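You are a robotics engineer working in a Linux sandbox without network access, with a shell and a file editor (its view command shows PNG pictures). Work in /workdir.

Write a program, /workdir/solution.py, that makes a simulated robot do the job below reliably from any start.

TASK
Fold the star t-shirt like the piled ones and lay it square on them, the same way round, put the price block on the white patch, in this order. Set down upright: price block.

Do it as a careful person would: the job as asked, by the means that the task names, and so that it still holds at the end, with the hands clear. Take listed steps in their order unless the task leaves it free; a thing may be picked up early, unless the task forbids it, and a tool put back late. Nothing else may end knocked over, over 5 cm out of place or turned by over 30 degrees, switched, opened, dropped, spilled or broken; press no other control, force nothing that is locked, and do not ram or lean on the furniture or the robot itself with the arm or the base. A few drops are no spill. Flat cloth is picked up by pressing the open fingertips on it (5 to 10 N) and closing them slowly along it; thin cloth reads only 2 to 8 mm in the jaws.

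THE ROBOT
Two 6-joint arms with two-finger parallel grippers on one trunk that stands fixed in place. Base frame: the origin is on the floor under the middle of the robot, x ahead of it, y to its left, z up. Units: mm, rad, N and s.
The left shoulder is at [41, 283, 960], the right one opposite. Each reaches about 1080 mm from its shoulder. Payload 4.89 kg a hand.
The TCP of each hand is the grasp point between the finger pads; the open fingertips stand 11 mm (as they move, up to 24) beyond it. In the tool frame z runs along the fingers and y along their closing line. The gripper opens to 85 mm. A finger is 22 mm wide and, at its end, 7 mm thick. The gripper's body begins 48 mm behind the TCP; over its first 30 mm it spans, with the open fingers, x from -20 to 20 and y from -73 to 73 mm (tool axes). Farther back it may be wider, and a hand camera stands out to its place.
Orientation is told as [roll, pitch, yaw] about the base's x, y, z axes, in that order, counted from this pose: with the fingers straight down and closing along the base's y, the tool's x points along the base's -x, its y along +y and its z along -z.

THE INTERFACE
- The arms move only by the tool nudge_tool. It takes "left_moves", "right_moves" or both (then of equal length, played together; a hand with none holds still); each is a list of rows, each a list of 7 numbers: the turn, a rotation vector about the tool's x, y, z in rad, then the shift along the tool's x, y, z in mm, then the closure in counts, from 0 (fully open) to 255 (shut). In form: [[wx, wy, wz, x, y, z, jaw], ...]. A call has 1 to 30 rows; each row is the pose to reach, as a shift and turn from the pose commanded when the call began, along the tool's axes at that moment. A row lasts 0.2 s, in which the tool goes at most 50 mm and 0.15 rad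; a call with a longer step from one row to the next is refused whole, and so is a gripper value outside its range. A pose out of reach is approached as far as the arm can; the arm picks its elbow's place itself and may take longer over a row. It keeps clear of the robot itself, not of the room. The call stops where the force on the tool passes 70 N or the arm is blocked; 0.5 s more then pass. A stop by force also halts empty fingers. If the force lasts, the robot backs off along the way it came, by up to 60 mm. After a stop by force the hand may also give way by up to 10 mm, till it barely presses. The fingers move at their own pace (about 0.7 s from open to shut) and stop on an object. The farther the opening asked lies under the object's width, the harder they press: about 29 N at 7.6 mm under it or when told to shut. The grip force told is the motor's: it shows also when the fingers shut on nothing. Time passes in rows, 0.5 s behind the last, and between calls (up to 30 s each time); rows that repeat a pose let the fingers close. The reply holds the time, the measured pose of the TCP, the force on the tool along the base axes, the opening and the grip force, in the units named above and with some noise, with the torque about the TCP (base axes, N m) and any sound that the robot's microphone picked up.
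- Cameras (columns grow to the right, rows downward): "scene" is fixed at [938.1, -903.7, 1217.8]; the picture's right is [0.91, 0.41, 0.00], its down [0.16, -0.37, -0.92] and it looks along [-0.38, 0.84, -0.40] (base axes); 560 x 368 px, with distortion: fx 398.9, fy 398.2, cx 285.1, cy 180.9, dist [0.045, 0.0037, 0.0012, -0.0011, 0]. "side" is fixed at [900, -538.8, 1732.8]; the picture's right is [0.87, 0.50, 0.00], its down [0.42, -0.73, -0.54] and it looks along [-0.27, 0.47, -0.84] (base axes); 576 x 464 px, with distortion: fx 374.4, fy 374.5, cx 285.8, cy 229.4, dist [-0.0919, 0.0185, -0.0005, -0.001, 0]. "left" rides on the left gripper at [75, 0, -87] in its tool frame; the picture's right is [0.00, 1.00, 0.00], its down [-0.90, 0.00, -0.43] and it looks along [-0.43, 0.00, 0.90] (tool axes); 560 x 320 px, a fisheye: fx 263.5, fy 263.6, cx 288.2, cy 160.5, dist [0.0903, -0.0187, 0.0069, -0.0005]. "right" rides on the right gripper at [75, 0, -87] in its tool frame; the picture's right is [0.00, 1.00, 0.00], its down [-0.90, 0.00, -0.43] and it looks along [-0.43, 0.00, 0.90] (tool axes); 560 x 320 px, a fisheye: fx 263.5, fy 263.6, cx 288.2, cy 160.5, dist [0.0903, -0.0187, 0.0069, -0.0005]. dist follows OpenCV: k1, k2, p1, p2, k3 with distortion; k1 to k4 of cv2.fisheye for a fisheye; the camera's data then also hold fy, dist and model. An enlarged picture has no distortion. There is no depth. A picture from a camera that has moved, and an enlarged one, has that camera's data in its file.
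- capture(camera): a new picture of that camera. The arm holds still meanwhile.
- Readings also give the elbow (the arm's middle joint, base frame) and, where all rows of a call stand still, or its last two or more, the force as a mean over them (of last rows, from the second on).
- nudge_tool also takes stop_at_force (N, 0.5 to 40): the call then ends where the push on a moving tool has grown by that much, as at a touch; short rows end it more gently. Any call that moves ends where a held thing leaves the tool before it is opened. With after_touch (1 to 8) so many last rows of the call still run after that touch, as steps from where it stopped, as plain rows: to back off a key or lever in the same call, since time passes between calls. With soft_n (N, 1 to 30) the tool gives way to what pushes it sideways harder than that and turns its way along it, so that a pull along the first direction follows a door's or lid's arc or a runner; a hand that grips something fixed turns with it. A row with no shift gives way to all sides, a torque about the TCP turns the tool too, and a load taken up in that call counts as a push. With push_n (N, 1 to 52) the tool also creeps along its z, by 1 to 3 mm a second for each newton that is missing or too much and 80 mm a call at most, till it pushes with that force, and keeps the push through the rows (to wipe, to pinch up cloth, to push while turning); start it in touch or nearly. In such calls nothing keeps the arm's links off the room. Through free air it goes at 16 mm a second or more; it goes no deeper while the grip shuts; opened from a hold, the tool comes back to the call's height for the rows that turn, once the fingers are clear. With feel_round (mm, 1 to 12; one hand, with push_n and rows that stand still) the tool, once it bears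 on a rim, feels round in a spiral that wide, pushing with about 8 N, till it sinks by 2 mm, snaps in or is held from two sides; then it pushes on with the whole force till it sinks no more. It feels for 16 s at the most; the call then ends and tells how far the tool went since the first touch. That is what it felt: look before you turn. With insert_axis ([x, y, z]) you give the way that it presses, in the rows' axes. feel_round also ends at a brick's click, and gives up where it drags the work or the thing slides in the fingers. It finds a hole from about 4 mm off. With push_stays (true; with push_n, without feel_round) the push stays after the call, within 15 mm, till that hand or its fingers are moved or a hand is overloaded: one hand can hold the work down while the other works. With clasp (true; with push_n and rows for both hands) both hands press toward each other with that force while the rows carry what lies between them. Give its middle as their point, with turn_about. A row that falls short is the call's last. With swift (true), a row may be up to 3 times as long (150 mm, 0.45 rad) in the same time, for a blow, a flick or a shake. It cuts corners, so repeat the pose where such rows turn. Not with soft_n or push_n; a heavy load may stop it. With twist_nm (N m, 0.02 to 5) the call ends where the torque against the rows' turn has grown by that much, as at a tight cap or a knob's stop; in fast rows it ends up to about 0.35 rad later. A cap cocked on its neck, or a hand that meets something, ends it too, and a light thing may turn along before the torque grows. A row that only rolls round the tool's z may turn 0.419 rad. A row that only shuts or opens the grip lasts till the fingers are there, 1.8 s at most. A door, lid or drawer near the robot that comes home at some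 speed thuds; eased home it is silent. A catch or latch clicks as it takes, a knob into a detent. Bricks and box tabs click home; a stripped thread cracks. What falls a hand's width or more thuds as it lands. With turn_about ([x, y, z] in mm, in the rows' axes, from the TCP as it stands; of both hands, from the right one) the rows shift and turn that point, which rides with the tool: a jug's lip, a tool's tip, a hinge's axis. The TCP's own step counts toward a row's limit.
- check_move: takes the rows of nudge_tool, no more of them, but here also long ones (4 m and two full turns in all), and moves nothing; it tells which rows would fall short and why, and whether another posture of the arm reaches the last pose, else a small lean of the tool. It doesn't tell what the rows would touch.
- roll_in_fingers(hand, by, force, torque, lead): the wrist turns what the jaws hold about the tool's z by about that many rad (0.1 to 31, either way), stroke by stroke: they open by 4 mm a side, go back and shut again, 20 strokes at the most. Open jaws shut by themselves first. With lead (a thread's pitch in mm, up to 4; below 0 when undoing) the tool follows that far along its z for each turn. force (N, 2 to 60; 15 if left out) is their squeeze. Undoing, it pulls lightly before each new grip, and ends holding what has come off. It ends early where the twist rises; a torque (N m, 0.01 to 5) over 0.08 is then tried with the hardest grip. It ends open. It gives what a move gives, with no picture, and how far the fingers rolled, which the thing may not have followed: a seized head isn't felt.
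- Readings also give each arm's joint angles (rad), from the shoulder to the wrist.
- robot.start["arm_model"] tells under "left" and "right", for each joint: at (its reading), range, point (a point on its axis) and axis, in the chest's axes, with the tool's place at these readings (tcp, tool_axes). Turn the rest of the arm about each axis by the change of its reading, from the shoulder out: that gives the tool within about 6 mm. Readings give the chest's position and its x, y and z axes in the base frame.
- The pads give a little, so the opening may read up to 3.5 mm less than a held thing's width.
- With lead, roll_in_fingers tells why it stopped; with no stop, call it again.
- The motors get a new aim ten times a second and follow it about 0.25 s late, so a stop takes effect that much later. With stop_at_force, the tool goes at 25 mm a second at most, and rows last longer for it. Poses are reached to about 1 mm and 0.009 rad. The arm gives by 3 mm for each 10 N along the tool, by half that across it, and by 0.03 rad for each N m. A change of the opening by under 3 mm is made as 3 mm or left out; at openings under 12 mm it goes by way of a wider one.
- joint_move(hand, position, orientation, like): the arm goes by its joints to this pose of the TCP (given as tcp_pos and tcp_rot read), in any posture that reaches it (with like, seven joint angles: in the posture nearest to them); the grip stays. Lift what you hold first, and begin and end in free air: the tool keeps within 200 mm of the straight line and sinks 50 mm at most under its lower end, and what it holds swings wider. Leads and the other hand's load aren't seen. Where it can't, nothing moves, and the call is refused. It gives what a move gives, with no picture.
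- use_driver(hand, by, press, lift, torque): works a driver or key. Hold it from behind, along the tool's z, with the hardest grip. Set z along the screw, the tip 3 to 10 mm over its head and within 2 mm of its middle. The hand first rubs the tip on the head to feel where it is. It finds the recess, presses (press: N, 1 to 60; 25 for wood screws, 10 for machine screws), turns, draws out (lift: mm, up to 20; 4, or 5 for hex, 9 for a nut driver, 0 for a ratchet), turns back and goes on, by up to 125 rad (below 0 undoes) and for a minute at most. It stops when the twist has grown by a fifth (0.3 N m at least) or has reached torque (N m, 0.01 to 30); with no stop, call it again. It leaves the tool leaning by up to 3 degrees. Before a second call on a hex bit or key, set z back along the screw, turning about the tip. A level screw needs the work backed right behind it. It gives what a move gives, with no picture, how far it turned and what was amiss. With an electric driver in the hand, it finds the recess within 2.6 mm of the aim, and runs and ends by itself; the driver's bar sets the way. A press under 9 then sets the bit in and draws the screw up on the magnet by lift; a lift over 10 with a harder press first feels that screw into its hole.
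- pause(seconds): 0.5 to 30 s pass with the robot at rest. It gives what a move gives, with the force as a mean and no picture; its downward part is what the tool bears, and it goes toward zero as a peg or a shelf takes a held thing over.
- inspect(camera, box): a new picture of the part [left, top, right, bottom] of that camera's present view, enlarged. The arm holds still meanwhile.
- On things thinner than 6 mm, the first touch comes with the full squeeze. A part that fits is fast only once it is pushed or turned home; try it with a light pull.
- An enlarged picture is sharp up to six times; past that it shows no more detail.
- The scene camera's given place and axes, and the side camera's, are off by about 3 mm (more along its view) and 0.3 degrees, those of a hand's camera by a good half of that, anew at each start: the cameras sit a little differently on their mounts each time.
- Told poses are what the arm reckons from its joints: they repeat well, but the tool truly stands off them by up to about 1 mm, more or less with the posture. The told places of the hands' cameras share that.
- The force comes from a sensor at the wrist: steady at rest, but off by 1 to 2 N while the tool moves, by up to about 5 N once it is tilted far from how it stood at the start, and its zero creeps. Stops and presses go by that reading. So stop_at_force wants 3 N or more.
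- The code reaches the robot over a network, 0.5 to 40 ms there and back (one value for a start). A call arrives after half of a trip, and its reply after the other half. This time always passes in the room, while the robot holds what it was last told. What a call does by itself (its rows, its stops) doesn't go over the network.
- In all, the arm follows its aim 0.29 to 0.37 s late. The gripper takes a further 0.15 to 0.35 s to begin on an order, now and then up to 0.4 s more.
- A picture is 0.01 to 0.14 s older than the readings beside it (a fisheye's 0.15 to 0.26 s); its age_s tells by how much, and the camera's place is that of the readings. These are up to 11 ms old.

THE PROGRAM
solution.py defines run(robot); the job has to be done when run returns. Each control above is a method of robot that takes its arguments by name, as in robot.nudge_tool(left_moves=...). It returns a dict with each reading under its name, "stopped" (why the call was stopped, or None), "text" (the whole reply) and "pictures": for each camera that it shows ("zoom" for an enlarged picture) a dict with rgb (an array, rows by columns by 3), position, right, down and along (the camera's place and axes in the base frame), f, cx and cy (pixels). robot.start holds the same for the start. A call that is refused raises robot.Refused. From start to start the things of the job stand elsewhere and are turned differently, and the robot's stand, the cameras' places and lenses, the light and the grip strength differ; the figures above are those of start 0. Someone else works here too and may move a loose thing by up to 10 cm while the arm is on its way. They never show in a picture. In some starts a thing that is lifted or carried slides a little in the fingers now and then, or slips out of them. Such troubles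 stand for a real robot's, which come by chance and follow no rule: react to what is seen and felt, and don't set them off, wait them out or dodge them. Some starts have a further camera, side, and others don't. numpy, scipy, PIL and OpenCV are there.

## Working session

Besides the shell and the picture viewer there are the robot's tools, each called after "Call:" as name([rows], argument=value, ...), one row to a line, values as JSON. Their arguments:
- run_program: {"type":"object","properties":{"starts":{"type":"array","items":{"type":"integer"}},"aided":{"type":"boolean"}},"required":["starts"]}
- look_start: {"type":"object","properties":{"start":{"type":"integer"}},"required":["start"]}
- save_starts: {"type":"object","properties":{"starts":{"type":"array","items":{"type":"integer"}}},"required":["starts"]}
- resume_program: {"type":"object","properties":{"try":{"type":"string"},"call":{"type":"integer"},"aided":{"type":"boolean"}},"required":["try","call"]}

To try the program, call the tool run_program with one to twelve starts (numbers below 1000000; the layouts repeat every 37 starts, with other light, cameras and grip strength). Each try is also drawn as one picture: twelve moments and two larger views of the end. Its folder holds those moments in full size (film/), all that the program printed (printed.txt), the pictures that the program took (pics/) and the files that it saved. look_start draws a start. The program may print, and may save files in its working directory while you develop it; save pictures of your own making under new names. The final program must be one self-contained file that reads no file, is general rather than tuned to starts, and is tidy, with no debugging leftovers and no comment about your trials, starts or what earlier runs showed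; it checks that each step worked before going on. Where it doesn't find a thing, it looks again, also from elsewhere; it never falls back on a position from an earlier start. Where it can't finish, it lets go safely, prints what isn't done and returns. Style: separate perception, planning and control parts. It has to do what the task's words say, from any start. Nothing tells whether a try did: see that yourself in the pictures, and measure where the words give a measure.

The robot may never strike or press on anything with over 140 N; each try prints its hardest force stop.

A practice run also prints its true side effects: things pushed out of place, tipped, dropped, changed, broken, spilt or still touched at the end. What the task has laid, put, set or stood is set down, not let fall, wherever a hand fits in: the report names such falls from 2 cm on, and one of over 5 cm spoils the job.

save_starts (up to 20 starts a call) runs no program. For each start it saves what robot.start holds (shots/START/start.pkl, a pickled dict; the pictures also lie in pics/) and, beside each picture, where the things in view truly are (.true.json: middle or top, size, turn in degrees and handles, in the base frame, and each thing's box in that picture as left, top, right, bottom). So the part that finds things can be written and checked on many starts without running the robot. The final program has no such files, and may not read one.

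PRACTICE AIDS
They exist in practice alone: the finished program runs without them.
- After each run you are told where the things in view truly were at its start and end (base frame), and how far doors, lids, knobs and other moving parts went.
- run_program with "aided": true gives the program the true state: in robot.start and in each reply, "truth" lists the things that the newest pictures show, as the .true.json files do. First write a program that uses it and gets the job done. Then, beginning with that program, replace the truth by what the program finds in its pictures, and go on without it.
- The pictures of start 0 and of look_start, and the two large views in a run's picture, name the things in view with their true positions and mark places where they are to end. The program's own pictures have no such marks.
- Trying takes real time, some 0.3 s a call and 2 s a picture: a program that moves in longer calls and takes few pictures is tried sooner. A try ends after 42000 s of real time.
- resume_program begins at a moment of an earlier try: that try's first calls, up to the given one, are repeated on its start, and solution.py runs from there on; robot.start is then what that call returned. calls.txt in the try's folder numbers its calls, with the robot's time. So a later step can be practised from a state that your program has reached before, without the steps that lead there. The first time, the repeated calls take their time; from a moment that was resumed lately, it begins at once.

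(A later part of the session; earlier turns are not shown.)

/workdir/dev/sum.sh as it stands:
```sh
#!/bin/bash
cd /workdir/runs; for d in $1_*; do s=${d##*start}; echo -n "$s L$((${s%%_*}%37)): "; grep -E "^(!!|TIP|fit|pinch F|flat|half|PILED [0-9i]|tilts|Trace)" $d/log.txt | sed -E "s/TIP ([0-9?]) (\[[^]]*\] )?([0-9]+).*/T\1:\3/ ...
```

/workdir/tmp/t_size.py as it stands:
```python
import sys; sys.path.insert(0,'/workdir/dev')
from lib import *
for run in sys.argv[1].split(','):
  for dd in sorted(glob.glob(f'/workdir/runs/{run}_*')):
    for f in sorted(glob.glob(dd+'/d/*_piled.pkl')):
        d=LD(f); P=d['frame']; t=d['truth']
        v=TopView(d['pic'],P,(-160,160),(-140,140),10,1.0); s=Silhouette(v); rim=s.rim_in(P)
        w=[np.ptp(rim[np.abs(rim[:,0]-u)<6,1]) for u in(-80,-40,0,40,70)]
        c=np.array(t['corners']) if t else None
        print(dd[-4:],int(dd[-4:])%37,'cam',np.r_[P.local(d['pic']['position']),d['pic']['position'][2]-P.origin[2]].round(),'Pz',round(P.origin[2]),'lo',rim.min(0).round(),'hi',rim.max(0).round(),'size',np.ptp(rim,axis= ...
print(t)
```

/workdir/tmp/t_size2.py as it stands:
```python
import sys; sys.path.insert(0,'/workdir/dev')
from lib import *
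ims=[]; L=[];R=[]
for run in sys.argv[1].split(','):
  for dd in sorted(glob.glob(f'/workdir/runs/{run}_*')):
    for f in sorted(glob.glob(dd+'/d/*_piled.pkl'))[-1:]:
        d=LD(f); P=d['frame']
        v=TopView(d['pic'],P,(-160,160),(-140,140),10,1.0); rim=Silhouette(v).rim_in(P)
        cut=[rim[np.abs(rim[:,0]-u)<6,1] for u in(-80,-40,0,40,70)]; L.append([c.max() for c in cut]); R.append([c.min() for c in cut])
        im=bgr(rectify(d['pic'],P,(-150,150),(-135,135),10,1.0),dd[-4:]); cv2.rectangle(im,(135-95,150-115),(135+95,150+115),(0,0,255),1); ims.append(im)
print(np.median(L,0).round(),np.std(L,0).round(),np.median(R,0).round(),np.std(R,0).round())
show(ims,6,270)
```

Call:
run_program(starts=[3627,3640,3647,3629,3646,3635,3628,3626,3643,3637,3649,3659], aided=true)

```text
start 3627: the program ran to its end; ended at 290 s after 178 calls; force stops 0; side effects: none; picture: runs/032_start3627/film.png
truly, at the start (base frame, mm): blue star t-shirt middle [900.0, 373.0, 778.0], its own corners (two of the hem, then the upper outer ends) [[835.0, 352.0, 746.0], [888.0, 369.0, 745.0], [957.0, 293.0, 745.0], [818.0, 432.0, 749.0]], the middle of its top edge [986.0, 397.0, 745.0], 21% lying open; price block middle [833.0, -511.0, 755.0], turned 90.0 degrees; white patch top [748.0, -326.0, 748.0], turned -89.0 degrees
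truly, at the end (base frame, mm): blue star t-shirt middle [855.0, 32.0, 774.0], its own corners (two of the hem, then the upper outer ends) [[927.0, 5.0, 742.0], [891.0, 56.0, 806.0], [855.0, 52.0, 818.0], [928.0, 94.0, 747.0]], the middle of its top edge [903.0, 32.0, 781.0], 15% lying open; price block middle [833.0, -511.0, 755.0], turned 90.0 degrees; white patch top [717.0, -311.0, 748.0], turned -92.0 degrees; folded blue t-shirt middle [889.0, -320.0, 779.0], turned -90.0 degrees; black stall board middle [854.0, -314.0, 744.0], turned -92.0 degrees; folded blue t-shirt middle [899.0, -318.0, 758.0], turned -93.0 degrees; white tub middle [895.0, 502.0, 780.0], turned -90.0 degrees
The shirt is taken up anew: a move ended early: stopped in row 5 (left hand): the held thing left the tool; the commanded pose is now the measured one
RuntimeError('cap')
                                                                            ^^^^^^^^^^^^^^^^^^^^^^^^^
RuntimeError: cap

start 3640: the program ran to its end; ended at 297 s after 186 calls; force stops 0; side effects: none; picture: runs/032_start3640/film.png
truly, at the start (base frame, mm): blue star t-shirt middle [911.0, 331.0, 778.0], its own corners (two of the hem, then the upper outer ends) [[844.0, 317.0, 746.0], [899.0, 328.0, 745.0], [958.0, 245.0, 745.0], [836.0, 399.0, 749.0]], the middle of its top edge [999.0, 345.0, 745.0], 21% lying open; price block middle [843.0, -475.0, 755.0], turned 114.0 degrees; white patch top [760.0, -289.0, 748.0], turned -87.0 degrees
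truly, at the end (base frame, mm): blue star t-shirt middle [917.0, -289.0, 802.0], its own corners (two of the hem, then the upper outer ends) [[1012.0, -321.0, 791.0], [1003.0, -351.0, 791.0], [949.0, -322.0, 805.0], [959.0, -313.0, 793.0]], the middle of its top edge [1019.0, -284.0, 798.0], 26% lying open; price block middle [751.0, -271.0, 763.0], turned 85.0 degrees; white patch top [752.0, -268.0, 748.0], turned -94.0 degrees; folded blue t-shirt middle [924.0, -286.0, 779.0], turned -93.0 degrees; black stall board middle [889.0, -278.0, 744.0], turned -94.0 degrees; white tub middle [908.0, 328.0, 780.0], turned -78.0 degrees; folded blue t-shirt middle [934.0, -286.0, 758.0], turned -96.0 degrees

start 3647: the program ran to its end; ended at 288 s after 187 calls; force stops 0; side effects: none; picture: runs/032_start3647/film.png
truly, at the start (base frame, mm): blue star t-shirt middle [879.0, 273.0, 778.0], its own corners (two of the hem, then the upper outer ends) [[816.0, 301.0, 746.0], [867.0, 278.0, 745.0], [867.0, 176.0, 745.0], [857.0, 372.0, 749.0]], the middle of its top edge [958.0, 234.0, 745.0], 21% lying open; price block middle [795.0, -500.0, 755.0], turned 81.0 degrees; white patch top [706.0, -330.0, 748.0], turned -89.0 degrees; white tub middle [871.0, 273.0, 780.0], turned -114.0 degrees; black stall board middle [843.0, -328.0, 744.0], turned -89.0 degrees
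truly, at the end (base frame, mm): blue star t-shirt middle [837.0, -325.0, 805.0], its own corners (two of the hem, then the upper outer ends) [[949.0, -318.0, 791.0], [927.0, -372.0, 798.0], [875.0, -354.0, 802.0], [842.0, -340.0, 790.0]], the middle of its top edge [927.0, -300.0, 811.0], 26% lying open; price block middle [678.0, -313.0, 763.0], turned 88.0 degrees; white patch top [674.0, -311.0, 748.0], turned -92.0 degrees; folded blue t-shirt middle [846.0, -323.0, 779.0], turned -91.0 degrees; black stall board middle [811.0, -316.0, 744.0], turned -92.0 degrees; folded blue t-shirt middle [856.0, -321.0, 758.0], turned -94.0 degrees; white tub middle [869.0, 272.0, 780.0], turned -113.0 degrees

start 3629: the program ran to its end; ended at 284 s after 187 calls; force stops 0; side effects: none; picture: runs/032_start3629/film.png
truly, at the start (base frame, mm): blue star t-shirt middle [885.0, 386.0, 778.0], its own corners (two of the hem, then the upper outer ends) [[817.0, 378.0, 746.0], [873.0, 384.0, 745.0], [924.0, 297.0, 745.0], [817.0, 461.0, 749.0]], the middle of its top edge [974.0, 392.0, 745.0], 20% lying open; price block middle [701.0, -462.0, 755.0], turned 96.0 degrees; white patch top [656.0, -275.0, 748.0], turned -88.0 degrees; folded blue t-shirt middle [828.0, -273.0, 779.0], turned -86.0 degrees; black stall board middle [793.0, -270.0, 744.0], turned -88.0 degrees; folded blue t-shirt middle [840.0, -267.0, 758.0], turned -89.0 degrees; white tub middle [879.0, 382.0, 780.0], turned -83.0 degrees
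truly, at the end (base frame, mm): blue star t-shirt middle [817.0, -280.0, 803.0], its own corners (two of the hem, then the upper outer ends) [[907.0, -292.0, 791.0], [902.0, -363.0, 791.0], [828.0, -263.0, 813.0], [864.0, -301.0, 791.0]], the middle of its top edge [920.0, -258.0, 797.0], 27% lying open; price block middle [652.0, -275.0, 763.0], turned 92.0 degrees; white patch top [650.0, -273.0, 748.0], turned -89.0 degrees; folded blue t-shirt middle [822.0, -273.0, 779.0], turned -87.0 degrees; black stall board middle [787.0, -270.0, 744.0], turned -89.0 degrees; folded blue t-shirt middle [833.0, -268.0, 758.0], turned -90.0 degrees; white tub middle [882.0, 381.0, 780.0], turned -83.0 degrees

start 3646: the program ran to its end; ended at 286 s after 184 calls; force stops 0; side effects: none; picture: runs/032_start3646/film.png
truly, at the start (base frame, mm): blue star t-shirt middle [817.0, 407.0, 778.0], its own corners (two of the hem, then the upper outer ends) [[749.0, 414.0, 746.0], [805.0, 408.0, 745.0], [835.0, 311.0, 745.0], [767.0, 495.0, 749.0]], the middle of its top edge [905.0, 393.0, 745.0], 21% lying open; price block middle [748.0, -485.0, 755.0], turned 79.0 degrees; white patch top [706.0, -277.0, 748.0], turned -86.0 degrees; folded blue t-shirt middle [878.0, -271.0, 779.0], turned -85.0 degrees; black stall board middle [843.0, -269.0, 744.0], turned -86.0 degrees; folded blue t-shirt middle [890.0, -264.0, 758.0], turned -88.0 degrees
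truly, at the end (base frame, mm): blue star t-shirt middle [849.0, -274.0, 803.0], its own corners (two of the hem, then the upper outer ends) [[934.0, -292.0, 791.0], [939.0, -324.0, 791.0], [878.0, -335.0, 799.0], [881.0, -301.0, 791.0]], the middle of its top edge [960.0, -267.0, 797.0], 27% lying open; price block middle [684.0, -261.0, 763.0], turned 86.0 degrees; white patch top [682.0, -257.0, 748.0], turned -94.0 degrees; white tub middle [810.0, 403.0, 780.0], turned -96.0 degrees; folded blue t-shirt middle [854.0, -273.0, 779.0], turned -93.0 degrees; black stall board middle [819.0, -266.0, 744.0], turned -94.0 degrees; folded blue t-shirt middle [864.0, -273.0, 758.0], turned -95.0 degrees

start 3635: the program ran to its end; ended at 266 s after 175 calls; force stops 0; side effects: none; picture: runs/032_start3635/film.png
truly, at the start (base frame, mm): blue star t-shirt middle [674.0, 296.0, 778.0], its own corners (two of the hem, then the upper outer ends) [[607.0, 311.0, 746.0], [662.0, 299.0, 745.0], [681.0, 199.0, 745.0], [634.0, 389.0, 749.0]], the middle of its top edge [760.0, 273.0, 745.0], 21% lying open; price block middle [586.0, -537.0, 755.0], turned 58.0 degrees; white patch top [558.0, -324.0, 748.0], turned -92.0 degrees; white tub middle [667.0, 295.0, 780.0], turned -103.0 degrees; folded blue t-shirt middle [730.0, -335.0, 779.0], turned -91.0 degrees; black stall board middle [695.0, -329.0, 744.0], turned -92.0 degrees; folded blue t-shirt middle [740.0, -332.0, 758.0], turned -93.0 degrees
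truly, at the end (base frame, mm): blue star t-shirt middle [720.0, -330.0, 801.0], its own corners (two of the hem, then the upper outer ends) [[806.0, -332.0, 791.0], [828.0, -394.0, 791.0], [728.0, -313.0, 811.0], [759.0, -353.0, 791.0]], the middle of its top edge [825.0, -319.0, 796.0], 29% lying open; price block middle [561.0, -325.0, 763.0], turned 87.0 degrees; white patch top [558.0, -324.0, 748.0], turned -92.0 degrees; white tub middle [666.0, 294.0, 780.0], turned -102.0 degrees; folded blue t-shirt middle [730.0, -335.0, 779.0], turned -91.0 degrees; black stall board middle [695.0, -329.0, 744.0], turned -92.0 degrees; folded blue t-shirt middle [740.0, -332.0, 758.0], turned -93.0 degrees
The price block: the load slipped out of a hand.

start 3628: the program ran to its end; ended at 268 s after 177 calls; force stops 0; side effects: none; picture: runs/032_start3628/film.png
truly, at the start (base frame, mm): blue star t-shirt middle [855.0, 419.0, 778.0], its own corners (two of the hem, then the upper outer ends) [[791.0, 395.0, 746.0], [843.0, 414.0, 745.0], [914.0, 341.0, 745.0], [771.0, 475.0, 749.0]], the middle of its top edge [940.0, 446.0, 745.0], 21% lying open; price block middle [712.0, -428.0, 755.0], turned 123.0 degrees; white patch top [654.0, -197.0, 748.0], turned -92.0 degrees; folded blue t-shirt middle [826.0, -209.0, 779.0], turned -91.0 degrees; black stall board middle [792.0, -203.0, 744.0], turned -92.0 degrees; folded blue t-shirt middle [836.0, -207.0, 758.0], turned -94.0 degrees
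truly, at the end (base frame, mm): blue star t-shirt middle [823.0, -210.0, 804.0], its own corners (two of the hem, then the upper outer ends) [[911.0, -244.0, 791.0], [899.0, -271.0, 791.0], [842.0, -194.0, 811.0], [852.0, -216.0, 791.0]], the middle of its top edge [930.0, -196.0, 795.0], 25% lying open; price block middle [653.0, -196.0, 763.0], turned 87.0 degrees; white patch top [654.0, -197.0, 748.0], turned -92.0 degrees; folded blue t-shirt middle [826.0, -209.0, 779.0], turned -91.0 degrees; black stall board middle [792.0, -203.0, 744.0], turned -92.0 degrees; folded blue t-shirt middle [837.0, -207.0, 758.0], turned -94.0 degrees; white tub middle [849.0, 412.0, 780.0], turned -70.0 degrees

start 3626: the program ran to its end; ended at 324 s after 205 calls; force stops 0; side effects: none; picture: runs/032_start3626/film.png
truly, at the start (base frame, mm): blue star t-shirt middle [835.0, 458.0, 778.0], its own corners (two of the hem, then the upper outer ends) [[775.0, 491.0, 746.0], [824.0, 464.0, 745.0], [816.0, 362.0, 745.0], [822.0, 558.0, 749.0]], the middle of its top edge [912.0, 412.0, 745.0], 21% lying open; price block middle [723.0, -442.0, 755.0], turned 123.0 degrees; white patch top [652.0, -204.0, 748.0], turned -90.0 degrees; folded blue t-shirt middle [825.0, -209.0, 779.0], turned -89.0 degrees; white tub middle [828.0, 458.0, 780.0], turned -118.0 degrees; black stall board middle [790.0, -204.0, 744.0], turned -90.0 degrees
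truly, at the end (base frame, mm): blue star t-shirt middle [802.0, -205.0, 803.0], its own corners (two of the hem, then the upper outer ends) [[867.0, -244.0, 791.0], [891.0, -228.0, 791.0], [826.0, -166.0, 810.0], [839.0, -210.0, 794.0]], the middle of its top edge [913.0, -187.0, 794.0], 26% lying open; price block middle [653.0, -207.0, 763.0], turned 90.0 degrees; white patch top [652.0, -204.0, 748.0], turned -90.0 degrees; folded blue t-shirt middle [825.0, -209.0, 779.0], turned -89.0 degrees; black stall board middle [790.0, -204.0, 744.0], turned -90.0 degrees; folded blue t-shirt middle [835.0, -205.0, 758.0], turned -91.0 degrees; white tub middle [828.0, 456.0, 780.0], turned -118.0 degrees
The shirt is taken up anew: the shirt slipped out of a hand.
Not done well: the shirt lies on the pile, but 26 mm off.

start 3643: the program ran to its end; ended at 270 s after 177 calls; force stops 0; side effects: none; picture: runs/032_start3643/film.png
truly, at the start (base frame, mm): blue star t-shirt middle [829.0, 508.0, 778.0], its own corners (two of the hem, then the upper outer ends) [[760.0, 501.0, 746.0], [816.0, 506.0, 745.0], [866.0, 417.0, 745.0], [762.0, 584.0, 749.0]], the middle of its top edge [918.0, 512.0, 745.0], 21% lying open; price block middle [689.0, -299.0, 755.0], turned 116.0 degrees; white patch top [605.0, -115.0, 748.0], turned -94.0 degrees; folded blue t-shirt middle [777.0, -131.0, 779.0], turned -92.0 degrees; black stall board middle [742.0, -124.0, 744.0], turned -94.0 degrees; folded blue t-shirt middle [787.0, -130.0, 758.0], turned -95.0 degrees; white tub middle [823.0, 504.0, 780.0], turned -84.0 degrees
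truly, at the end (base frame, mm): blue star t-shirt middle [765.0, -130.0, 802.0], its own corners (two of the hem, then the upper outer ends) [[863.0, -153.0, 791.0], [860.0, -187.0, 791.0], [780.0, -108.0, 810.0], [772.0, -140.0, 790.0]], the middle of its top edge [865.0, -110.0, 803.0], 27% lying open; price block middle [604.0, -119.0, 763.0], turned 86.0 degrees; white patch top [605.0, -115.0, 748.0], turned -94.0 degrees; folded blue t-shirt middle [777.0, -131.0, 779.0], turned -92.0 degrees; black stall board middle [742.0, -124.0, 744.0], turned -94.0 degrees; folded blue t-shirt middle [787.0, -130.0, 758.0], turned -95.0 degrees; white tub middle [825.0, 505.0, 780.0], turned -85.0 degrees
The shirt is taken up anew: the shirt slipped out of a hand.

start 3637: the program ran to its end; ended at 295 s after 178 calls; force stops 0; side effects: none; picture: runs/032_start3637/film.png
truly, at the start (base frame, mm): blue star t-shirt middle [785.0, 418.0, 778.0], its own corners (two of the hem, then the upper outer ends) [[716.0, 420.0, 746.0], [772.0, 418.0, 745.0], [809.0, 323.0, 745.0], [730.0, 502.0, 749.0]], the middle of its top edge [874.0, 409.0, 745.0], 21% lying open; price block middle [631.0, -388.0, 755.0], turned 78.0 degrees; white patch top [562.0, -170.0, 748.0], turned -90.0 degrees; folded blue t-shirt middle [734.0, -175.0, 779.0], turned -89.0 degrees; black stall board middle [699.0, -170.0, 744.0], turned -90.0 degrees; folded blue t-shirt middle [744.0, -171.0, 758.0], turned -91.0 degrees; white tub middle [779.0, 415.0, 780.0], turned -92.0 degrees
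truly, at the end (base frame, mm): blue star t-shirt middle [729.0, -172.0, 803.0], its own corners (two of the hem, then the upper outer ends) [[819.0, -194.0, 791.0], [823.0, -224.0, 797.0], [767.0, -203.0, 801.0], [735.0, -182.0, 795.0]], the middle of its top edge [828.0, -153.0, 805.0], 27% lying open; price block middle [564.0, -173.0, 763.0], turned 90.0 degrees; white patch top [562.0, -170.0, 748.0], turned -90.0 degrees; folded blue t-shirt middle [734.0, -175.0, 779.0], turned -89.0 degrees; black stall board middle [699.0, -170.0, 744.0], turned -90.0 degrees; folded blue t-shirt middle [744.0, -171.0, 758.0], turned -91.0 degrees; white tub middle [782.0, 414.0, 780.0], turned -93.0 degrees
The shirt is taken up anew: the shirt slipped out of a hand.

start 3649: the program ran to its end; ended at 332 s after 203 calls; force stops 0; side effects: none; picture: runs/032_start3649/film.png
truly, at the start (base frame, mm): blue star t-shirt middle [758.0, 439.0, 778.0], its own corners (two of the hem, then the upper outer ends) [[689.0, 440.0, 746.0], [746.0, 439.0, 745.0], [784.0, 345.0, 745.0], [701.0, 522.0, 749.0]], the middle of its top edge [847.0, 432.0, 745.0], 21% lying open; price block middle [626.0, -395.0, 755.0], turned 108.0 degrees; white patch top [558.0, -173.0, 748.0], turned -91.0 degrees; white tub middle [752.0, 436.0, 780.0], turned -91.0 degrees; folded blue t-shirt middle [730.0, -180.0, 779.0], turned -89.0 degrees; black stall board middle [696.0, -175.0, 744.0], turned -91.0 degrees; folded blue t-shirt middle [740.0, -176.0, 758.0], turned -92.0 degrees
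truly, at the end (base frame, mm): blue star t-shirt middle [668.0, 177.0, 750.0], its own corners (two of the hem, then the upper outer ends) [[752.0, 121.0, 742.0], [547.0, 80.0, 752.0], [519.0, 159.0, 741.0], [737.0, 129.0, 766.0]], the middle of its top edge [680.0, 62.0, 743.0], 43% lying open; price block middle [626.0, -395.0, 755.0], turned 108.0 degrees; white patch top [558.0, -173.0, 748.0], turned -91.0 degrees; black stall board middle [696.0, -175.0, 744.0], turned -91.0 degrees; folded blue t-shirt middle [730.0, -180.0, 779.0], turned -89.0 degrees; folded blue t-shirt middle [740.0, -176.0, 758.0], turned -92.0 degrees; white tub middle [748.0, 638.0, 780.0], turned -89.0 degrees
The shirt is taken up anew: the shirt slipped out of a hand.
The shirt is taken up anew: it does not hang by the right corners.
The shirt is taken up anew: it does not hang by the right corners.
RuntimeError('cap')
                                                                            ^^^^^^^^^^^^^^^^^^^^^^^^^
RuntimeError: cap

start 3659: the program ran to its end; ended at 352 s after 217 calls; force stops 0; side effects: none; picture: runs/032_start3659/film.png
truly, at the start (base frame, mm): blue star t-shirt middle [813.0, 450.0, 778.0], its own corners (two of the hem, then the upper outer ends) [[746.0, 463.0, 746.0], [801.0, 452.0, 745.0], [824.0, 353.0, 745.0], [770.0, 542.0, 749.0]], the middle of its top edge [900.0, 430.0, 745.0], 21% lying open; price block middle [635.0, -352.0, 755.0], turned 100.0 degrees; white patch top [603.0, -181.0, 748.0], turned -91.0 degrees; folded blue t-shirt middle [775.0, -190.0, 779.0], turned -90.0 degrees; black stall board middle [741.0, -185.0, 744.0], turned -91.0 degrees; folded blue t-shirt middle [785.0, -187.0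, 758.0], turned -93.0 degrees; white tub middle [806.0, 448.0, 780.0], turned -100.0 degrees
truly, at the end (base frame, mm): blue star t-shirt middle [753.0, -193.0, 805.0], its own corners (two of the hem, then the upper outer ends) [[785.0, -271.0, 792.0], [836.0, -233.0, 794.0], [778.0, -145.0, 808.0], [789.0, -205.0, 791.0]], the middle of its top edge [875.0, -170.0, 791.0], 25% lying open; price block middle [603.0, -183.0, 763.0], turned 88.0 degrees; white patch top [603.0, -181.0, 748.0], turned -91.0 degrees; folded blue t-shirt middle [775.0, -190.0, 779.0], turned -90.0 degrees; black stall board middle [741.0, -185.0, 744.0], turned -91.0 degrees; folded blue t-shirt middle [785.0, -187.0, 758.0], turned -93.0 degrees; white tub middle [807.0, 448.0, 780.0], turned -100.0 degrees
The shirt is taken up anew: the shirt slipped out of a hand.
The shirt is taken up anew: it does not hang by the right corners.
```

```bash
cd /workdir; dev/sum.sh 032 260; wc -l dev/f*.py
```

```text
3626 L0: !! the shirt slipped out of a hand.;T2:295;T2:297;T2:286;T2:291;T0:403;{0.2};f0.93;f0.45;flat star 0.0;hem-434;{0.0, 0.0};[-228.6, -24.2] top -6.35 end -24.15;{0.5, 0.35};{0.5, 0.3};PILED 26.22 star [-0.2, -0.4] 3.16 rim [-134.5, -89.0] [98.4, 88.0];!! Not don

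3627 L1: T3:255;T1:449;{0.2};f1.0;f0.69;flat star 1.18;hem-428;{0.42, 0.24};[-223.5, -19.2] top -5.47 end -19.24;[-226.8, -32.8] top -5.29 end -32.78;pinch False {0.6, 0.0};[-225.5, -52.6] top -7.18 end -52.57;pinch False {0.6, 0.0};[-223.5, -57.3] top -7.52 end -57.27

3628 L2: T3:270;T1:463;{0.2};f0.97;f0.72;flat star 1.04;hem-430;{0.0, 0.0};[-228.1, -29.1] top -4.52 end -29.12;{0.45, 0.3};{0.45, 0.3};PILED 9.97 star [1.9, -5.1] 0.37 rim [-109.9, -96.5] [115.4, 89.5];

3629 L3: T3:268;T1:448;{0.14};f1.0;f0.71;flat star 1.09;hem-433;{0.0, 0.0};[-224.0, -21.6] top -3.22 end -21.6;{0.6, 0.15};{0.7, 0.3};PILED 9.79 star [1.3, -0.6] 0.4 rim [-112.0, -98.0] [106.5, 89.4];

3635 L9: T3:252;T1:450;{0.0};f1.0;f0.72;flat star 1.05;hem-438;{0.0, 0.0};[-219.2, -4.0] top -2.66 end -4.0;{0.6, 0.0};{0.45, 0.3};PILED 18.01 star [-5.4, 4.4] 2.03 rim [-116.5, -95.0] [108.5, 104.5];!! The price block: the load slipped out of a hand.;

3637 L11: !! the shirt slipped out of a hand.;T3:255;T1:466;{0.14};f0.92;f0.68;flat star 0.12;hem-442;{0.0, 0.0};[-219.5, -4.4] top 0.93 end -4.45;{0.3, 0.1};{0.3, 0.3};PILED 9.53 star [-2.9, -1.0] 3.75 rim [-115.0, -89.0] [107.0, 98.3];

3640 L14: T3:272;T1:462;{0.2};f1.0;f0.71;flat star 1.04;hem-434;{0.42, 0.24};[-219.9, -12.3] top 0.81 end -12.25;{0.64, 0.5};{0.7, 0.42};PILED 9.63 star [-4.2, 3.9] 0.45 rim [-115.0, -90.3] [106.6, 98.5];

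3643 L17: !! the shirt slipped out of a hand.;T2:280;T0:480;{0.28};f0.97;f0.7;flat star 0.0;hem-433;{0.0, 0.05};[-222.5, -13.5] top -3.91 end -13.48;{0.3, 0.35};{0.3, 0.3};PILED 18.78 star [-5.6, 6.0] 4.55 rim [-112.0, -92.0] [106.7, 88.0];

3646 L20: T3:252;T1:451;{0.2};f1.0;f0.71;flat star 1.03;hem-433;{0.1, 0.0};[-222.5, -5.1] top 2.66 end -5.08;{0.6, 0.3};{0.73, 0.31};PILED 10.13 star [-2.4, 0.5] -1.09 rim [-112.0, -93.5] [116.7, 97.0];

3647 L21: T3:251;T1:448;{0.14};f1.0;f0.72;flat star 1.1;hem-424;{0.1, 0.0};[-219.9, -1.3] top 9.85 end -1.3;{0.6, 0.35};{0.91, 0.3};PILED 15.02 star [-7.1, 3.2] 4.2 rim [-110.5, -92.0] [111.5, 88.0];

3649 L23: T3:262;!! the shirt slipped out of a hand.;T2:221;T3:403;{0.14};f0.43;f0.55;!! it does not hang by the right corners.;T1:266;T3:456;{0.14};f0.63;f0.96;!! it does not hang by the right corners.;T0:458;{0.14};f0.98;f0.72;flat star 0.0;hem-434;{0.0, 0.0};[-229.8,

3659 L33: T3:260;!! the shirt slipped out of a hand.;T1:358;T3:441;{0.2};f0.62;f1.0;!! it does not hang by the right corners.;T0:486;{0.2};f0.98;f0.72;flat star 0.0;hem-427;{0.0, 0.0};[-225.7, -31.3] top -8.25 end -31.32;{0.3, 0.2};{0.3, 0.3};PILED 22.82 star [-0.7, 2.0

  162 dev/f1_geom.py
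  310 dev/f2_see.py
  366 dev/f3_plan.py
  175 dev/f4_rig.py
  464 dev/f5_job.py
   78 dev/fake.py
   67 dev/fake2.py
   17 dev/fake_sil.py
 1639 total
```

```bash
cd /workdir; python3 tmp/t_size.py 032; python3 tmp/t_size2.py 032
```

```text
3626 0 cam [-90.   5. 412.] Pz 788 lo [-137.  -93.] hi [107.  92.] size [244. 185.] w [178 180 180 181 181] cz [21. 18.  8.  4.]
3628 2 cam [-91.  -0. 411.] Pz 788 lo [-111. -101.] hi [124.  93.] size [235. 194.] w [174 179 185 189 189] cz [13.  9.  7. 10.]
3629 3 cam [-94.  10. 431.] Pz 787 lo [-113. -102.] hi [115.  92.] size [228. 194.] w [181 185 189 192 194] cz [ 7. 17.  5.  9.]
3635 9 cam [-28.   1. 421.] Pz 787 lo [-120.  -99.] hi [114. 109.] size [234. 208.] w [189 200 207 206 202] cz [15. 15.  0. 11.]
3637 11 cam [-28.   3. 422.] Pz 789 lo [-119.  -92.] hi [113. 102.] size [232. 194.] w [177 194 184 180 181] cz [19. 22. -2.  7.]
3640 14 cam [-144.    1.  372.] Pz 787 lo [-113.  -94.] hi [120. 102.] size [233. 196.] w [174 174 183 193 196] cz [ 4. 17.  4.  6.]
3643 17 cam [-96.  -3. 432.] Pz 789 lo [-112.  -95.] hi [114.  92.] size [226. 187.] w [178 182 185 183 183] cz [21. 24.  9. -4.]
3646 20 cam [-134.   22.  442.] Pz 788 lo [-111.  -97.] hi [127. 100.] size [238. 197.] w [181 182 190 197 194] cz [23. 13.  5.  6.]
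3647 21 cam [-134.   38.  460.] Pz 792 lo [-110.  -96.] hi [121.  90.] size [231. 186.] w [182 183 185 185 184] cz [22. 21.  0.  3.]
3659 33 cam [-58.   0. 417.] Pz 789 lo [-135.  -90.] hi [111.  88.] size [246. 178.] w [175 176 178 175 176] cz [12. 18.  7. 13.]
{'name': 'blue star t-shirt', 'centre': [753.0, -193.0, 805.0], 'corners': [[641.0, -141.0, 802.0], [663.0, -273.0, 808.0], [858.0, -268.0, 797.0], [873.0, -118.0, 803.0]], 'top_z': 830.0, 'own_corners': [[785.0, -271.0, 792.0], [836.0, -233.0, 794.0], [778.0, -145.0, 808.0], [789.0, -205.0, 791.0]], 'lies_open': 0.25, 'neck': [875.0, -170.0, 791.0]}
[87. 87. 92. 91. 92.] [2. 6. 6. 7. 6.] [-92. -93. -93. -94. -94.] [3. 3. 3. 4. 5.]
```

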